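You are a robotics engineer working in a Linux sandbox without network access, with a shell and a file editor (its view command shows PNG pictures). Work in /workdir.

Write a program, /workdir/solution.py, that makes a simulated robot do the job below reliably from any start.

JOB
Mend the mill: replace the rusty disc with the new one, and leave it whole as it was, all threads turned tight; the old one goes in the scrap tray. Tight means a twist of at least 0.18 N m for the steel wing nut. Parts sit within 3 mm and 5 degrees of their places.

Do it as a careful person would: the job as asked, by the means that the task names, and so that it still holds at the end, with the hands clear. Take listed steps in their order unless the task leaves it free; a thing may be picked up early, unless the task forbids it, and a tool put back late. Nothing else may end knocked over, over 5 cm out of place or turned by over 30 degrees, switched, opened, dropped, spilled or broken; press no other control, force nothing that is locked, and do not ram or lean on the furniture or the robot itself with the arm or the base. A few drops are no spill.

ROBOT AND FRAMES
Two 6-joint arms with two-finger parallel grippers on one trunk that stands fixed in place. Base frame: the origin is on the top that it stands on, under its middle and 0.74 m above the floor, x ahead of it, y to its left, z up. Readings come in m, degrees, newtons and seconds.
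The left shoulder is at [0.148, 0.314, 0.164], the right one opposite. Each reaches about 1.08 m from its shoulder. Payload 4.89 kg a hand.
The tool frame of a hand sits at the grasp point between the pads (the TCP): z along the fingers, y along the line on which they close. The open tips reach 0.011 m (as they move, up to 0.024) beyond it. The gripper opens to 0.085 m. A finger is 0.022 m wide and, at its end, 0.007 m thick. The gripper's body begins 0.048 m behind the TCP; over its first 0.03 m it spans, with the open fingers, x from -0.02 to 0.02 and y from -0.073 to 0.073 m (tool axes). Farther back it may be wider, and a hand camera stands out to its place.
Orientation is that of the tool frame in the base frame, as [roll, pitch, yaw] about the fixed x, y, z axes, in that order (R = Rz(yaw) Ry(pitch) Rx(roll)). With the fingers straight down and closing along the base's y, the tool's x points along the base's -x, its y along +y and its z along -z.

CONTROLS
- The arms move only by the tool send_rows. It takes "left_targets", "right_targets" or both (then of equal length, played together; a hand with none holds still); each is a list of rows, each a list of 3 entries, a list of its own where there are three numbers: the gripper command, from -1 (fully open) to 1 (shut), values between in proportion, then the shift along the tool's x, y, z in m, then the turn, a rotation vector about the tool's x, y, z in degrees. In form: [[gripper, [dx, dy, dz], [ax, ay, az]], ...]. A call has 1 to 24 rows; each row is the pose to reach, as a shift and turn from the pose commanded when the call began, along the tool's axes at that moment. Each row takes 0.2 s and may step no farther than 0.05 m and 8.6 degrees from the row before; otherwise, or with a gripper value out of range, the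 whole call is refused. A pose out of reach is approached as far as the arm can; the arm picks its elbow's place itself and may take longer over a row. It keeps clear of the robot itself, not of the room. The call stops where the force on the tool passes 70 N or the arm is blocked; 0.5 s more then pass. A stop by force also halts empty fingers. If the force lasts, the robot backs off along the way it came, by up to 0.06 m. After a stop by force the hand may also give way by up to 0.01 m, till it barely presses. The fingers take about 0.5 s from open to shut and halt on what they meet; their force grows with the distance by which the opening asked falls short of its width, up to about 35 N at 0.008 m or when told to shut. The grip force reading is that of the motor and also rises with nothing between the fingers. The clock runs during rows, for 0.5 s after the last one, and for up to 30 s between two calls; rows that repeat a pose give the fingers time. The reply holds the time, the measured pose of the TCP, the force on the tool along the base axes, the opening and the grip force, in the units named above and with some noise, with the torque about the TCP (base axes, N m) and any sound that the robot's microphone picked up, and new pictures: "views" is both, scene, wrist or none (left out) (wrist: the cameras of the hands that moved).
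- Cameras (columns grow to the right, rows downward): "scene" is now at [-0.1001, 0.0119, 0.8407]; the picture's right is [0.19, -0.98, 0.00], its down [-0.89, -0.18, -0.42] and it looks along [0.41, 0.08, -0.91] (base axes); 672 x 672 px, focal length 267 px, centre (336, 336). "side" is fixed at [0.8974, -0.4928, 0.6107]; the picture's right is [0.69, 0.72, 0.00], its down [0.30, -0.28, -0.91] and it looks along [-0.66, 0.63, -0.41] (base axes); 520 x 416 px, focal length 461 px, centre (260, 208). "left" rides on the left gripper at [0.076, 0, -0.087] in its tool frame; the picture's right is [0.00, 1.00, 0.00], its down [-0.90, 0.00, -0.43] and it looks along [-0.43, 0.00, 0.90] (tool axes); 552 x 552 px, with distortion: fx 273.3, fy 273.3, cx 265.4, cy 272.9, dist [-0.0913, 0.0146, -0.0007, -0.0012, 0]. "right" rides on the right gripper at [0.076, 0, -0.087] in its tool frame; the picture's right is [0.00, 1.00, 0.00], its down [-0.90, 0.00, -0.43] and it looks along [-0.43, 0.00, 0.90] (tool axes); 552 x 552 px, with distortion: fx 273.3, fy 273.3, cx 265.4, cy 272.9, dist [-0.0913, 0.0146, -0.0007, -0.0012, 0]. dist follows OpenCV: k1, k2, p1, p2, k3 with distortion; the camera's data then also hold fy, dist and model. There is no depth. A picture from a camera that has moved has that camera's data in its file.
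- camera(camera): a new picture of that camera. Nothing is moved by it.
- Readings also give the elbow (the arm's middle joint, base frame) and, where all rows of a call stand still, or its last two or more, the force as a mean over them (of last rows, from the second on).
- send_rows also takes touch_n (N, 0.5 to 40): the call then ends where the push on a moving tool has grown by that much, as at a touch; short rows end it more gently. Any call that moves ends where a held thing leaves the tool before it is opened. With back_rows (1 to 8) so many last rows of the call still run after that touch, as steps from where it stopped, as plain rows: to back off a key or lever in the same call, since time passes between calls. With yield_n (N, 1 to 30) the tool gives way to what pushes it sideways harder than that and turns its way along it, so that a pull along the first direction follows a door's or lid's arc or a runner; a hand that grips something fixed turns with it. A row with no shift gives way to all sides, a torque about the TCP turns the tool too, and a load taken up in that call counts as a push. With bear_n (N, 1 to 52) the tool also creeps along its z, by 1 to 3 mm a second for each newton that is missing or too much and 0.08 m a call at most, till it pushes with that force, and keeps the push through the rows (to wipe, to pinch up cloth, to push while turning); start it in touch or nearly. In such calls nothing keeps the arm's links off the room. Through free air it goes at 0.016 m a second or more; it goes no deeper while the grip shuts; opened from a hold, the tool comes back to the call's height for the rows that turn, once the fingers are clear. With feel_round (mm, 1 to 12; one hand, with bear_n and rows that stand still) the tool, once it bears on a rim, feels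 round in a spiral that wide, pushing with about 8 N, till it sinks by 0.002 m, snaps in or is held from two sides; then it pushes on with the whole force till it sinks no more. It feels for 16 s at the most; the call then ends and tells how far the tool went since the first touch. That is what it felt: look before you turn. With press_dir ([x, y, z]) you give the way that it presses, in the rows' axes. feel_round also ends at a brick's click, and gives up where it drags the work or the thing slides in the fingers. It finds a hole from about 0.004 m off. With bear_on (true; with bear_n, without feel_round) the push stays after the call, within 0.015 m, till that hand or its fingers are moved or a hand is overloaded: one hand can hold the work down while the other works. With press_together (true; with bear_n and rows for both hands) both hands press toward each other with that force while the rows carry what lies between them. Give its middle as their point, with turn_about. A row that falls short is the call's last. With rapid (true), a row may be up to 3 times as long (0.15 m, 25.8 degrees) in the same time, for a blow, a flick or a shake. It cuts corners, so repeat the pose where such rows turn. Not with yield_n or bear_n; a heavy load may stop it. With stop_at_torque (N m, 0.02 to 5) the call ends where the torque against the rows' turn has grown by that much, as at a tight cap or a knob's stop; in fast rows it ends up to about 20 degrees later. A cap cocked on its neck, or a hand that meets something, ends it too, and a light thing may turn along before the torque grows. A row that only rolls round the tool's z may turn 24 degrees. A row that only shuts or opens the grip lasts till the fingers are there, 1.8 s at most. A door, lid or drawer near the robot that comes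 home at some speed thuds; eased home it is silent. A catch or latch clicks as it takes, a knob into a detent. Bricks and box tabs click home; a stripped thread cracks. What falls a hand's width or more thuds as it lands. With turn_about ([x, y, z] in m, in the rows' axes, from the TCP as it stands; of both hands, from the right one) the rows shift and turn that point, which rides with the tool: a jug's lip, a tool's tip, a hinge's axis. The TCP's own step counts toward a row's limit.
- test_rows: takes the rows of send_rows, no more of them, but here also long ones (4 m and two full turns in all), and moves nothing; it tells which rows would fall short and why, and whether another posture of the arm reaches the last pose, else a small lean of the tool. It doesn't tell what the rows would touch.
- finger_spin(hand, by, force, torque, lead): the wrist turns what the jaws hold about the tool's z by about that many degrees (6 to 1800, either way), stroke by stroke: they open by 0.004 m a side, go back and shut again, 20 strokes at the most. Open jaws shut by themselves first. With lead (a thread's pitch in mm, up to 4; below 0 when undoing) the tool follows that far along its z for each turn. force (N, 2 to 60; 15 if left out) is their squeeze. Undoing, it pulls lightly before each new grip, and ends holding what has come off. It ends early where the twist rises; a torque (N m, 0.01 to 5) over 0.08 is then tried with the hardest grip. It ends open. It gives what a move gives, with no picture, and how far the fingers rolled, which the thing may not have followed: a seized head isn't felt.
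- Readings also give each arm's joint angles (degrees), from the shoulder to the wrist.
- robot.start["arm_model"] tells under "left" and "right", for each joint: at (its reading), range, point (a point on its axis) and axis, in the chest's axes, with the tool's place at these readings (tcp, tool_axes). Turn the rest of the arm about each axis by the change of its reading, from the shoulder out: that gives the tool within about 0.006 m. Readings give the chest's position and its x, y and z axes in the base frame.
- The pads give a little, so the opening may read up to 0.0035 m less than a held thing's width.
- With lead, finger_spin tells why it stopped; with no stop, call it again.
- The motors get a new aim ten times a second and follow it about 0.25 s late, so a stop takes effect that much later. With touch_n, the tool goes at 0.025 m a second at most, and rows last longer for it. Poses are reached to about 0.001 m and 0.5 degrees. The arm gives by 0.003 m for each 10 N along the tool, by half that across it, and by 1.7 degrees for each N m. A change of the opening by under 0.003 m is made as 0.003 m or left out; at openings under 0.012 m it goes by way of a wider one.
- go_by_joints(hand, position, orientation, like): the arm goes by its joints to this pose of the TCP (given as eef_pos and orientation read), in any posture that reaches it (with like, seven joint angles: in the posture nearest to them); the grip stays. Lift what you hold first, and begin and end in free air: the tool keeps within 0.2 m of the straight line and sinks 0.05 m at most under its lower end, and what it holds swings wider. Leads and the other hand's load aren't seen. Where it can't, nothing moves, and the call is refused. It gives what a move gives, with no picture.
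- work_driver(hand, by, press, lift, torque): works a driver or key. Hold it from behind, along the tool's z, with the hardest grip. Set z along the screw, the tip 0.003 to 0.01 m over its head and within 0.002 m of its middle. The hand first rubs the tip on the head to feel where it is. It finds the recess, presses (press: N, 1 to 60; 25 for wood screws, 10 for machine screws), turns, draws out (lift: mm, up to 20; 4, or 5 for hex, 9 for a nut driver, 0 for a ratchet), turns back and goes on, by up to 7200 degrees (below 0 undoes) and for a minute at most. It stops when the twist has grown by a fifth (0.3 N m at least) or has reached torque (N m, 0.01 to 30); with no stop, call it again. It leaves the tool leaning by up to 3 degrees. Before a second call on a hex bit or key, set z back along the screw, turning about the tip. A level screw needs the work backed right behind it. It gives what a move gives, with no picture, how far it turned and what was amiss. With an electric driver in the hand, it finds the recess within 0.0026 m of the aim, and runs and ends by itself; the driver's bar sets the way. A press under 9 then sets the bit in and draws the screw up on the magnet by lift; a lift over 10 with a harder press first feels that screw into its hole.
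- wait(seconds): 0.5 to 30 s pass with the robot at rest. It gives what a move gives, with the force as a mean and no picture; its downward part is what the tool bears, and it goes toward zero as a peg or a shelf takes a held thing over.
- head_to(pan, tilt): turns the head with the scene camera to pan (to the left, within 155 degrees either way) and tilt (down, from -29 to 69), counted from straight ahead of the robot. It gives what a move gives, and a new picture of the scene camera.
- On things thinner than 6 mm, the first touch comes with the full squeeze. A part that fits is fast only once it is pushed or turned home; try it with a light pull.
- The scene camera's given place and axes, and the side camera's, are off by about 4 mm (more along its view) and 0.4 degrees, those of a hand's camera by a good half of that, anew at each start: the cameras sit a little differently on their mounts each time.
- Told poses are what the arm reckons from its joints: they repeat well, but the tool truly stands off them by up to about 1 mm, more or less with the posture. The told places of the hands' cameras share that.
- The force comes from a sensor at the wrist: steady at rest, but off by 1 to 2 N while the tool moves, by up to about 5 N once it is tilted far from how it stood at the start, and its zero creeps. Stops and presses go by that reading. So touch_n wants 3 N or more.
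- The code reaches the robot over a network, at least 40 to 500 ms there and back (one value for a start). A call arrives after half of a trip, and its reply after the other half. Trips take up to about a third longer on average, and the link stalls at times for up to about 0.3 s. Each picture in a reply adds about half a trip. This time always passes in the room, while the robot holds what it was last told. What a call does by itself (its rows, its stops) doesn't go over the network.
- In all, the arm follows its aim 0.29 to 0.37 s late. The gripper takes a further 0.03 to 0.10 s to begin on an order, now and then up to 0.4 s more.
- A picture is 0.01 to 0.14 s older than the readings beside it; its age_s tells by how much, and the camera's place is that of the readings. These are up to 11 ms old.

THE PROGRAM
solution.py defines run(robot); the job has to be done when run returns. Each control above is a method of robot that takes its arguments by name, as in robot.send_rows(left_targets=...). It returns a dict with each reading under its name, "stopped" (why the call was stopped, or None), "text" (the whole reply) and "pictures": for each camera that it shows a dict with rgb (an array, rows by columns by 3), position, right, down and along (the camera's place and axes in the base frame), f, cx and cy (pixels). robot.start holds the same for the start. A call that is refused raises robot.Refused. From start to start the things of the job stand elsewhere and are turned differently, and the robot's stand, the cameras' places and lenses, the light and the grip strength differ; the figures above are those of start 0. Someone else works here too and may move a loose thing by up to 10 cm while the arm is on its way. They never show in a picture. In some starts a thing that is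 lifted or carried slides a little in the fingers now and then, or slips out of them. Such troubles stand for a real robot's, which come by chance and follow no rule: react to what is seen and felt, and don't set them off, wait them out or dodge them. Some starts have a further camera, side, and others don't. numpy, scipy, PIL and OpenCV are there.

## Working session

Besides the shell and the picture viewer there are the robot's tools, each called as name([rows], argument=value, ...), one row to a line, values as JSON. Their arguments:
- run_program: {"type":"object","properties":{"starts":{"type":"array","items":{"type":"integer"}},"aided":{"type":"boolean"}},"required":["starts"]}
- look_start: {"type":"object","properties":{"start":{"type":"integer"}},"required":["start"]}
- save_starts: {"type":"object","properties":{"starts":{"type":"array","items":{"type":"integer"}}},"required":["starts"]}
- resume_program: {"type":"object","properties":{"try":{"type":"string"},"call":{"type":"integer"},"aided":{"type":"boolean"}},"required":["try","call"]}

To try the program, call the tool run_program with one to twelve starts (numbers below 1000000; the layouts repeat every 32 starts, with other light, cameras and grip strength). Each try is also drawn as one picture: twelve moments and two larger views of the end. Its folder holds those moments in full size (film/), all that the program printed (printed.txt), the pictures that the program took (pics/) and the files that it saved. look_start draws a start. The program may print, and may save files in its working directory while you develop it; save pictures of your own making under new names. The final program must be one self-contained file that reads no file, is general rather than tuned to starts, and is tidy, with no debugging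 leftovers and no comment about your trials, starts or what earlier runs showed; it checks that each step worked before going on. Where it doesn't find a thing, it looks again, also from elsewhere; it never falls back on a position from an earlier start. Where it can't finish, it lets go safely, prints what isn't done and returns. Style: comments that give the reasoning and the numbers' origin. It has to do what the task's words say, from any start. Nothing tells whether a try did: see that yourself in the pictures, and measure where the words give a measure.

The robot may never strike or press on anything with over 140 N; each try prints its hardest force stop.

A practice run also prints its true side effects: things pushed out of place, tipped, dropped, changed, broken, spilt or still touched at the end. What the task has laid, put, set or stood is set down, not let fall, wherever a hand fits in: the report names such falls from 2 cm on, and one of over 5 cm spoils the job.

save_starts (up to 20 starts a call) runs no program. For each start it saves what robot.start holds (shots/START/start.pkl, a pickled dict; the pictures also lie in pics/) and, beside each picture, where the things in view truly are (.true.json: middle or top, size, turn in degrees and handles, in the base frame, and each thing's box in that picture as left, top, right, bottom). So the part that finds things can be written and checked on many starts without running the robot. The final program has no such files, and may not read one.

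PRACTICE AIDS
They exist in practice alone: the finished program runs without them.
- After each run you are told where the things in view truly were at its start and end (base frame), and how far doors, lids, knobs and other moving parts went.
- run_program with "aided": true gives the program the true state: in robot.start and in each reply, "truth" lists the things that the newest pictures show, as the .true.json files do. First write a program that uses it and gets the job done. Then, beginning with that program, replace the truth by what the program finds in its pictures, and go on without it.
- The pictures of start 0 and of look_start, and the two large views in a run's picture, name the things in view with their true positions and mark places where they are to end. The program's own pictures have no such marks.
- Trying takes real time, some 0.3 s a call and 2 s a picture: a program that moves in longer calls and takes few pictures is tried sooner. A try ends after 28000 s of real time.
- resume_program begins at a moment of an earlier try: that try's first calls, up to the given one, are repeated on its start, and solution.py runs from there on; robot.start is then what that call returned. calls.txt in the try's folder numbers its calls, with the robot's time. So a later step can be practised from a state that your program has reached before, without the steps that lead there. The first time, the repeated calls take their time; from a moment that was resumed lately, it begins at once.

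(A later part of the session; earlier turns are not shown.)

```bash
cd /workdir && ls && wc -l src/* x_*.py
```

```text
__pycache__
build.sh
e1.py
e10.py
e11.py
e12.py
e13.py
e14.py
e15.py
e2.py
e3.py
e4.py
e5.py
e6.py
e7.py
e8.py
e9.py
kin.py
last.sh
lib0.py
mock.py
mont.py
pics
runs
shots
solution.py
src
start0
t.py
t_kin.py
t_pawl.py
t_pawl2.py
t_why.py
tab.py
v
vis.py
x_gap.py
x_log.py
x_mock.py
x_run.py
x_truth.py
  109 src/1_base.py
  228 src/2_arm.py
  149 src/3_hand.py
   86 src/4_world.py
  358 src/6_job.py
   25 x_gap.py
   36 x_log.py
   33 x_mock.py
   13 x_run.py
   23 x_truth.py
 1060 total
```

```bash
cd /workdir && cat src/1_base.py src/2_arm.py
```

```text
from itertools import product

import cv2
import numpy as np
from scipy import ndimage
from scipy.spatial.transform import Rotation

# Lengths are in metres and angles in degrees; a pose is a 4 x 4 matrix.
MM = 0.001
X, Y, Z = np.eye(3)


class Trouble(Exception):
    """A step can't be done; the text says why."""


class Dropped(Trouble):
    """What the hand carried has left it."""


# ---------------------------------------------------------------- geometry

def norm(v):
    return np.linalg.norm(v, axis=-1)


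def unit(v):
    v = np.asarray(v, float)
    return v / np.maximum(norm(v), 1e-12)[..., None]


def pose(place=(0, 0, 0), axes=np.eye(3)):
    result = np.eye(4)
    result[:3, :3], result[:3, 3] = axes, place
    return result


def shift(x=0.0, y=0.0, z=0.0):
    return pose((x, y, z))


def turn(axis, angle):
    return pose(axes=Rotation.from_rotvec(unit(axis) * np.radians(angle)).as_matrix())


def aimed(place, z, x):
    """The pose whose z is given and whose x is as near as can be to the one given."""
    z = unit(z)
    x = unit(x - z * np.dot(x, z))
    return pose(place, np.column_stack([x, np.cross(z, x), z]))


def inverse(a):
    return np.linalg.inv(a)


def carry(a, points):
    """Points given in the frame of pose a, in the frame that a is given in."""
    return np.asarray(points, float) @ a[:3, :3].T + a[:3, 3]


def twist(a):
    """The rotation vector of a pose."""
    return np.degrees(Rotation.from_matrix(a[:3, :3]).as_rotvec())


def straight(a, b, step, angle=8.0):
    """Evenly spaced poses on the straight way from a (left out) to b."""
    move, spin = b[:3, 3] - a[:3, 3], twist(inverse(a) @ b)
    count = int(max(1, np.ceil(norm(move) / step), np.ceil(norm(spin) / angle)))
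    return [pose(move * t) @ a @ turn(spin, norm(spin) * t) for t in np.arange(1, count + 1) / count]


# A solid is a function that gives the signed distance of points from it.

def capsule(a, b, radius):
    a, way = np.asarray(a, float), np.subtract(b, a)

    def distance(points):
        off = points - a
        part = np.clip(off @ way / max(way @ way, 1e-12), 0, 1)
        return norm(off - part[..., None] * way) - radius
    return distance


def _outside(*beyond):
    """Distance from a body, given how far points lie beyond each of its square-set faces."""
    beyond = np.stack(beyond)
    return np.sqrt((np.maximum(beyond, 0) ** 2).sum(0)) + np.minimum(beyond.max(0), 0)


def cylinder(a, b, radius):
    middle, axis, half = np.add(a, b) / 2, unit(np.subtract(b, a)), norm(np.subtract(b, a)) / 2

    def distance(points):
        off = points - middle
        along = off @ axis
        return _outside(np.abs(along) - half, norm(off - along[..., None] * axis) - radius)
    return distance


def box(frame, low, high):
    back, middle, half = inverse(frame), np.add(low, high) / 2, np.subtract(high, low) / 2

    def distance(points):
        return _outside(*np.moveaxis(np.abs(carry(back, points) - middle) - half, -1, 0))
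    return distance


# ---------------------------------------------------------------- the robot's shape

FULL_WIDTH = 0.085
# The hand camera in the tool frame (data sheet): x is the picture's right, z the view.
CAMERA = aimed((0.076, 0, -0.087), (-0.43, 0, 0.903), Y)
# The controller refuses poses that bring the arm nearer than this to the robot itself. For
# that check it takes the gripper for a rod 0.1 m thick (both probed with test_rows).
SELF_GAP = 0.005
GUARD = np.array([(0, 0, z, 0.049) for z in (-0.06, -0.085, -0.11)])


def tip_reach(width):
    """How far the finger tips stand beyond the TCP: they swing on a parallelogram."""
    return np.interp(width, (0, 0.026, 0.043, 0.064, 0.085), (0.0242, 0.0242, 0.0223, 0.0181, 0.0111))


def gripper_balls(width):
    """Balls (x, y, z, radius in the tool frame) that fill the fingers, links, palm and camera.

    The outline is that of the data sheet, refined with side views of one hand from the other.
    """
    half, tip = width / 2 / MM, tip_reach(width) / MM
    joint, knee = np.array([half + 19, tip - 52]), np.array([53 + half * 0.24, -62 - half * 0.4])
    balls = [(0, 0, -68, 20), (0, 0, -95, 24), (0, 0, -122, 38), (0, 0, -145, 38), (58, 0, -113, 14)]
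    for side in (-1, 1):
        balls += [(83, side * 6, -101, 19), (0, side * 26, -80, 20)]
        for x in (-1, 1):
            balls += [(x * 7, side * (half + 3.5), tip - 4, 4.5)]
            balls += [(x * 4.5, side * (half + 6.5), tip - back, 7) for back in (13, 24, 35)]
            balls += [(x * 8, side * y, z, 12) for y, z in (joint, (joint + knee) / 2, knee, (50, -88))]
    return np.array(balls) * MM


def post_solids():
    """The camera post, which is part of the robot: foot, plate, leaning pole and head."""
    return [cylinder((0, 0, 0), (0, 0, 0.08), 0.05),
            box(pose(), (-0.115, -0.026, 0.08), (0.075, 0.026, 0.10)),
            capsule((0, 0, 0.10), (-0.16, 0, 0.772), 0.015),
            capsule((-0.15, 0, 0.84), (-0.12, 0, 0.84), 0.12)]


class Arm:
    """Kinematics of one arm, for many postures at once.

    Both are the same six-joint arm with three parallel axes, the left one mirrored. Only
    the posture of the start is used (arm ahead, elbow up, wrist not flipped), so that every
    way can be sent as plain rows.
    """

    def __init__(self, start, name):
        model = start["arm_model"][name]
        real = [0, 1, 3, 4, 5, 6]                      # the third entry is no joint
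        at = np.array(model["point"])[real] + start["chest position"]
        across = np.array(model["axis"][1])
        self.mirror = np.array([1.0, -np.sign(at[0, 1]), 1.0])
        self.shoulder = at[0]
        self.upper, self.fore = (norm(v - across * (v @ across)) for v in (at[2] - at[1], at[3] - at[2]))
        self.aside = abs((at[4] - at[0]) @ across)
        self.wrist = norm(at[5] - at[4]) / np.sqrt(2)  # the last point lies as far along the tool
        self.tool = norm(np.add(model["tcp"], start["chest position"]) - at[5]) + self.wrist
        self.limits = np.array(model["range"])[real] + [2, -2]
        self.limits[4] = 14, 166                       # away from the wrist's dead points
        self.limits[2, 0] = 15                         # and from the stretched elbow

    def chain(self, joints):
        """Elbow, the three wrist points, the parallel axes' direction and the tool's pose."""
        q = np.radians(np.atleast_2d(joints)).T[..., None]
        ahead, across = np.cos(q[0]) * X + np.sin(q[0]) * Y, np.cos(q[0]) * Y - np.sin(q[0]) * X

        def leaning(angle):
            return np.sin(angle) * ahead + np.cos(angle) * Z
        link = leaning(q[1] + q[2] - q[3] + np.pi / 2)
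        z = np.cos(q[4]) * across + np.sin(q[4]) * leaning(q[1] + q[2] - q[3] + np.pi)
        x = -np.cos(q[5]) * link - np.sin(q[5]) * np.cross(z, link)
        elbow = self.upper * leaning(q[1])
        first = elbow + self.fore * leaning(q[1] + q[2])
        second = first + self.aside * across
        third = second + self.wrist * link
        points = [self.shoulder + p * self.mirror for p in (elbow, first, second, third, third + self.tool * z)]
        x, z = x * self.mirror, z * self.mirror
        tool = np.tile(np.eye(4), (len(x), 1, 1))
        tool[:, :3] = np.stack([x, np.cross(z, x), z, points[4]], -1)
        return points[:4], across * self.mirror, tool

    def tools(self, joints):
        return self.chain(joints)[2]

    def solve(self, poses):
        """Joint angles for tool poses; NaN where there are none within the limits."""
        poses = np.asarray(poses).reshape(-1, 4, 4)
        x, z = poses[:, :3, 0] * self.mirror, poses[:, :3, 2] * self.mirror
        third = (poses[:, :3, 3] - self.shoulder) * self.mirror - self.tool * z
        with np.errstate(invalid="ignore", divide="ignore"):
            q0 = np.arctan2(third[:, 1], third[:, 0]) - np.arcsin(self.aside / norm(third[:, :2]))
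            ahead = np.column_stack([np.cos(q0), np.sin(q0), 0 * q0])
            across = np.cross(Z, ahead)
            link = unit(np.cross(z, across))
            second = third - self.wrist * link
            out, up = (second * ahead).sum(1), second[:, 2]
            q2 = np.arccos((out ** 2 + up ** 2 - self.upper ** 2 - self.fore ** 2) / (2 * self.upper * self.fore))
            q1 = np.arctan2(out, up) - np.arctan2(self.fore * np.sin(q2), self.upper + self.fore * np.cos(q2))
            q3 = q1 + q2 + np.pi / 2 - np.arctan2((link * ahead).sum(1), link[:, 2])
            q4 = np.arccos((z * across).sum(1))
            q5 = np.arctan2(-(x * np.cross(z, link)).sum(1), -(x * link).sum(1))
            middle = self.limits.mean(1)
            joints = (np.degrees(np.column_stack([q0, q1, q2, q3, q4, q5])) - middle + 180) % 360 - 180 + middle
            joints[~((joints >= self.limits[:, 0]) & (joints <= self.limits[:, 1])).all(1)] = np.nan
        return joints

    def limbs(self, joints):
        """Capsules (end, end, radius) round the arm's housings and tubes, shoulder first."""
        (elbow, first, second, third), across, tool = self.chain(joints)
        link, z = unit(third - second), tool[:, :3, 2]
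        return [(self.shoulder + 0.04 * across, self.shoulder + 0.155 * across, 0.063),
                (self.shoulder + 0.138 * across, elbow + 0.138 * across, 0.052),
                (elbow + 0.01 * across, elbow + 0.155 * across, 0.063),
                (elbow + 0.007 * across, first + 0.007 * across, 0.042),
                (first - 0.015 * across, second, 0.042),
                (second - 0.02 * link, third, 0.042),
                (third - 0.02 * z, third + 0.085 * z, 0.041)], tool

    def foot(self):
        return capsule(self.shoulder * (1, 1, 0), self.shoulder + 0.01 * Z, 0.07)

    def solids(self, joints, width):
        """The whole arm as an obstacle for the other one."""
        limbs, tool = self.limbs(joints)
        hand = [(carry(tool[0], (0, -0.045, -0.07)), carry(tool[0], (0, 0.045, -0.07)), 0.04),
                (carry(tool[0], (0, 0, -0.13)), carry(tool[0], (0.083, 0, -0.101)), 0.035),
                (carry(tool[0], (0, -width / 2, 0)), carry(tool[0], (0, width / 2, 0)), 0.03)]
        return [self.foot()] + [capsule(a[0], b[0], r) for a, b, r in limbs] + [capsule(*c) for c in hand]

    def room(self, joints, balls, body, things):
        """The least gap round the arm in each posture; -1 for postures that don't exist.

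        balls ride on the tool, body holds the solids of the rest of the robot and things
        those of the room.
        """
        joints = np.atleast_2d(joints)
        gap, real = np.full(len(joints), -1.0), ~np.isnan(joints[:, 0])
        if not real.any():
            return gap
        limbs, tool = self.limbs(joints[real])
        points, radii = [], []
        for (a, b, radius), count in zip(limbs, (3, 11, 4, 11, 5, 5, 5)):
            points.append(a[:, None] + (b - a)[:, None] * np.linspace(0, 1, count)[:, None])
            radii += [radius] * count
        balls = np.vstack([GUARD, balls])
        points.append(np.einsum("nij,kj->nki", tool[:, :3, :3], balls[:, :3]) + tool[:, None, :3, 3])
        hand = len(radii)
        wrist, guard = hand - 15, slice(hand, hand + len(GUARD))
        points, radii = np.concatenate(points, 1), np.r_[radii, balls[:, 3]]
        to_body, to_things = radii.copy(), radii.copy()
        to_body[:guard.stop] += SELF_GAP
        to_things[guard] = 0
        gaps = [(solid(points) - to_body).min(1) for solid in body]
        gaps += [(solid(points) - to_things).min(1) for solid in things]
        # Against its own limbs: wrist and hand can meet foot and upper arm, the hand the forearm too.
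        gaps.append((self.foot()(points[:, wrist:]) - to_body[wrist:]).min(1))
        for (a, b, radius), begin in zip(limbs, (wrist, wrist, hand, hand)):
            off, way = points[:, begin:] - a[:, None], (b - a)[:, None]
            part = np.clip((off * way).sum(2) / (way * way).sum(2), 0, 1)
            gaps.append((norm(off - part[..., None] * way) - to_body[begin:]).min(1) - radius)
        gap[real] = np.min(gaps, 0)
        return gap


# How far (m) the hand can move for a degree of each joint, roughly: for spacing the checks.
SWEEP = np.radians([0.6, 0.7, 0.55, 0.3, 0.26, 0.1])


def between(a, b, step=0.012):
    """Postures from a (left out) to b."""
    count = int(max(1, np.ceil(norm((b - a) * SWEEP) / step)))
    return a + (b - a) * (np.arange(1, count + 1) / count)[:, None]


def plan(start, goal, room, limits):
    """A list of postures from start to goal that keeps clear, or None.

    Two trees of straight joint moves are grown towards each other, then the corners are cut.
    A wide berth is tried first; near the ends no more is asked than the ends themselves have.
    """
    ends = np.array([start, goal])
    at_ends = room(ends) - 0.002
    random = np.random.default_rng(0)
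    for berth in (0.03, 0.018, 0.008):
        def blocked(way):
            near = at_ends + 0.15 * np.maximum(norm((way[:, None] - ends) * SWEEP) - 0.04, 0)
            return room(way) < np.minimum(berth, near.min(1))

        def grow(tree, towards):
            index = int(np.argmin(norm((np.array([q for q, _ in tree]) - towards) * SWEEP)))
            way = between(tree[index][0], towards)
            bad = blocked(way)
            reach = int(np.argmax(bad)) - 2 if bad.any() else len(way)
            if reach > 0:
                tree.append((way[reach - 1], index))
            return reach > 0, not bad.any()

        def branch(tree):
            way, index = [], len(tree) - 1
            while index is not None:
                way.append(tree[index][0])
                index = tree[index][1]
            return way

        trees = [(start, None)], [(goal, None)]
        met = grow(trees[0], goal)[1]
        for count in range(400):
            if met:
                break
            one, other = trees[count % 2], trees[1 - count % 2]
            sample = start + (goal - start) * random.random() + random.normal(size=6) * (15 + count / 8)
            if grow(one, np.clip(sample, *limits.T))[0]:
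                met = grow(other, one[-1][0])[1]
        if met:
            corners = branch(trees[0])[::-1] + branch(trees[1])[1:]
            way = np.vstack([[start]] + [between(a, b) for a, b in zip(corners, corners[1:])])
            for _ in range(60 if len(corners) > 2 else 0):
                i, j = np.sort(random.integers(len(way), size=2))
                cut = between(way[i], way[j])
                if len(cut) < j - i and not blocked(cut).any():
                    way = np.vstack([way[:i + 1], cut, way[j + 1:]])
            return way
    return None
```

```bash
cd /workdir && cat src/3_hand.py src/4_world.py
```

```text
# ---------------------------------------------------------------- moving a hand

class Link:
    """The robot, with its newest readings and the solids that stand round it."""

    def __init__(self, robot):
        self.robot, self.latest = robot, robot.start
        self.things = {}                               # name -> list of solids
        self.hands = {name: Hand(self, name) for name in ("left", "right")}

    def call(self, control, **arguments):
        try:
            self.latest = getattr(self.robot, control)(**arguments)
        except self.robot.Refused as refusal:
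            raise Trouble(f"the robot refused a move ({refusal})") from None
        return self.latest


class Hand:
    """One arm with its gripper and camera."""

    def __init__(self, link, name):
        self.link, self.name, self.arm = link, name, Arm(link.latest, name)
        self.aim = self.pose                           # the pose commanded last; rows count from it
        self.opening = FULL_WIDTH                      # the width commanded last
        self.load = None                               # balls round what it holds, in the tool frame
        self.camera = CAMERA

    def reading(self, name):
        return np.array(self.link.latest[f"{self.name}_{name}"], float)

    @property
    def pose(self):
        return pose(self.reading("eef_pos"),
                    Rotation.from_euler("xyz", self.reading("orientation"), degrees=True).as_matrix())

    @property
    def joints(self):
        return np.delete(self.reading("joint angles"), 2)

    @property
    def width(self):
        return float(self.reading("width"))

    @property
    def other(self):
        return next(hand for hand in self.link.hands.values() if hand is not self)

    def room(self, width=None, load=None, without=()):
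        """A function that gives the gap round this arm for postures, as things stand now."""
        balls = gripper_balls(self.width if width is None else width)
        if load is not None:
            balls = np.vstack([balls, load])
        body = post_solids() + self.other.arm.solids(self.other.joints, self.other.width)
        things = [solid for name, solids in self.link.things.items() if name not in without for solid in solids]
        return lambda joints: self.arm.room(joints, balls, body, things)

    def gaps(self, ways, width=None, without=()):
        """The least gap round the arm along each of some ways (equally long lists of poses).

        width is the fingers' opening: one for all poses of a way, or one for each.
        """
        if not len(ways):
            return np.zeros(0)
        joints = self.arm.solve(ways).reshape(len(ways), -1, 6)
        # A joint that would have to unwind by a full turn on the way rules that way out.
        gaps = np.where((np.abs(np.diff(joints, axis=1)) > 90).any((1, 2)), -1.0, 1.0)
        for step, opening in enumerate(np.broadcast_to(width, joints.shape[1])):
            left = gaps > 0
            gaps[left] = np.minimum(gaps[left], self.room(opening, without=without)(joints[left, step]))
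        return gaps

    def best(self, options, way, cost, purpose, **what):
        """The option whose way leaves most room. More than 12 mm counts no extra; cost is in m."""
        gaps = self.gaps([way(*option) for option in options], **what)
        score = np.where(gaps > 0, np.minimum(gaps, 0.012) - [cost(*option) for option in options], -np.inf)
        if not (gaps > 0).any():
            raise Trouble(f"there is no room to {purpose}")
        return options[int(np.argmax(score))]

    def send(self, poses, **options):
        """Play the poses as rows. Tells whether a stop that was asked for ended them early."""
        for first in range(0, len(poses), 24):
            part, back = poses[first:first + 24], inverse(self.aim)
            grip = 1 - 2 * self.opening / FULL_WIDTH
            rows = [[grip, (back @ p)[:3, 3].tolist(), twist(back @ p).tolist()] for p in part]
            reply = self.link.call("send_rows", **{f"{self.name}_targets": rows}, **options)
            why = reply["stopped"] or ("a pose was out of reach" if "out of reach" in reply["text"] else "")
            if "row's line" in why:                    # a touch leaves the aim on the way
                way = [p for a, b in zip([self.aim] + part, part) for p in straight(a, b, 0.2 * MM)]
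                self.aim = min(way, key=lambda p, at=self.pose: norm(p[:3, 3] - at[:3, 3]))
            else:
                self.aim = self.pose if why else part[-1]
            if self.load is not None and ("left the tool" in why or self.width < 2 * MM):
                self.load = None
                raise Dropped("a part slipped out of the fingers")
            if any(word in why for word in ("its limit", "blocked", "out of reach")):
                raise Trouble(why)
            if why:
                return True
        return False

    def line(self, goal, step=0.015, **options):
        return self.send(straight(self.aim, goal, step), **options)

    def move(self, by, step=0.015, **options):
        return self.line(pose(by) @ self.aim, step, **options)

    def grip(self, width):
        self.opening = width
        self.send([self.aim])

    def travel(self, goal, opening=None):
        """Go to a pose through free air, on a planned way; the fingers may change meanwhile."""
        if opening is not None:
            self.opening = opening
        room = self.room(max(self.width, self.opening), self.load)
        start, end = self.arm.solve([self.aim, goal])
        way = None
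        if room(end)[0] > 0:
            way = plan(self.joints if np.isnan(start[0]) else start, end, room, self.arm.limits)
        if way is None:
            raise Trouble(f"no free way was found for the {self.name} arm")
        # The arm lags and so cuts corners: rows are no longer than the gap round it allows.
        way = np.vstack([between(a, b, 2 * MM) for a, b in zip(way, way[1:])])
        tools, stride = self.arm.tools(way), np.clip(room(way), 0.015, 0.042)
        poses, last = [self.aim], way[0]
        for joints, tool, most in zip(way, tools, stride):
            step = inverse(poses[-1]) @ tool
            if (norm(step[:3, 3]) > most or norm(twist(step)) > 7.0
                    or norm((joints - last) * SWEEP) > 1.5 * most):
                poses.append(tool)
                last = joints
        self.send(poses[1:] + straight(poses[-1], goal, 0.045, 8.4))
        self.settle()

    def settle(self):
        """In free air, take out what the tool is off its aim, so that errors don't add up."""
        goal, off = self.aim, inverse(self.aim) @ self.pose
        if norm(off[:3, 3]) > 0.8 * MM or norm(twist(off)) > 0.5:
            self.aim = self.pose
            self.line(goal)

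    def wrench(self):
        """Force on the tool and torque about the TCP, as a mean while it stands still."""
        self.send([self.aim] * 3)
        return self.reading("wrist_force"), self.reading("ft_torque")


# ---------------------------------------------------------------- the mill and its parts
# Sizes were measured in close pictures. The mill's frame lies on the shaft, in the plane where
# the nuts seat: x up, z out of the mill. A part's frame lies in its flat face, z along its bore.

SHAFT_HEIGHT = 0.125
STUD = 0.060                  # the two studs lie this far to either side of the shaft
THREAD = 0.006                # a nut is free after six turns of 1 mm
NUT_OFF = 0.016               # and 3 mm clear of its stud's tip when it is this far out
DISC_HOME = -0.053            # where the disc's face lies when it is home
# The disc leaves the shaft after 31 mm. With the yoke 37 mm back it can be lifted out between
# the sleeves with 3 mm to spare on both sides, and the yoke still hangs on the studs.
DISC_OUT, YOKE_OUT = 0.034, 0.037
TRAY_SIZE, TRAY_FLOOR, TRAY_WALL = np.array([0.144, 0.124]), 0.004, 0.030


def mill_pose(x, y, heading):
    return aimed((x, y, SHAFT_HEIGHT), turn(Z, heading)[:3, 0], Z)


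def rods(frame, *rows):
    """Cylinders from rows of (end, end, radius) in mm."""
    return [cylinder(*carry(frame, np.array([a, b]) * MM), radius * MM) for a, b, radius in rows]


def mill_solids(mill):
    return rods(mill,
                ((80, 0, -144), (116, 0, -144), 55), ((55, 0, -144), (80, 0, -144), 50),    # hopper
                ((30, 0, -144), (55, 0, -144), 36),
                ((0, 0, -210), (0, 0, -79), 32), ((0, 0, -84), (0, 0, -53), 45),            # body, bell
                ((0, -62, -66), (0, 62, -66), 12),                                          # lugs
                ((-125, 0, -121), (0, 0, -121), 26), ((-125, 0, -124), (-110, 0, -124), 64),  # stand
                ((-105, 0, -204), (0, 0, -204), 14), ((-95, 0, -302), (-95, 0, -204), 17))  # crank


def yoke_solids(mill, slide):
    yoke = mill @ shift(z=slide)
    sleeves = [((0, v, -59), (0, v, 0), 7.8) for v in (-60, 60)]
    studs = [((0, v, -59), (0, v, 13), 2.5) for v in (-60, 60)]
    return (rods(yoke, *sleeves, ((0, 0, -11), (0, 0, 26), 12)) + rods(mill, *studs)
            + [box(yoke, np.array([-7, -60, -8]) * MM, np.array([7, 60, 0]) * MM)])


def tray_solids(tray):
    """Its four walls, thickened by what its place may be off."""
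    walls = []
    for axis in (0, 1):
        for side in (-1, 1):
            low, high = np.r_[-TRAY_SIZE / 2 - 0.008, 0], np.r_[TRAY_SIZE / 2 + 0.008, TRAY_WALL + 0.002]
            low[axis], high[axis] = np.sort(side * (TRAY_SIZE[axis] / 2 + np.array([-0.004, 0.008])))
            walls.append(box(tray, low, high))
    return walls


def ring(radius, height, size, count):
    angles = np.arange(count) * 2 * np.pi / count
    return [(radius * np.cos(a), radius * np.sin(a), height, size) for a in angles]


class Kind:
    """The shape of a part and where the fingers take it (given in mm)."""

    def __init__(self, radius, steps, balls, gauge, pad_height, pad_depth, opening):
        self.radius, self.gauge, self.opening = radius * MM, gauge * MM, opening * MM
        self.steps, self.balls = steps, np.array(balls) * MM
        self.pad_height, self.pad_depth = pad_height * MM, pad_depth * MM

    def solids(self, frame):
        return rods(frame, *[((0, 0, low), (0, 0, high), radius) for low, high, radius in self.steps])

    def load(self, hold):
        """Its balls in the frame of a tool that holds it so."""
        return np.column_stack([carry(inverse(hold), self.balls[:, :3]), self.balls[:, 3]])


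def side_hold(tilt, height, depth):
    """The tool in a part's frame: coming from +x, tilted from the bore's axis by so much, with
    the camera towards the part's face and the finger tips reaching past the axis by depth."""
    lean = turn(Y, tilt)[:3, :3]
    along = -lean[:, 2]
    return aimed(Z * height + along * (depth - tip_reach(0)), along, lean[:, 0])


# The nut is pinched flat by both wings, above its hub; the disc by its hub.
NUT = Kind(18, [(0, 20, 18)], [(0, 0, 7, 7), (10, 0, 13, 7), (-10, 0, 13, 7)], 4.5, 22.5, 17, 32)
DISC = Kind(42, [(0, 10, 42), (10, 42, 14)], ring(37, 5, 5.5, 20) + ring(22, 6, 6, 8) + [(0, 0, 29, 14)],
            27.5, 26.5, 13, 40)
```

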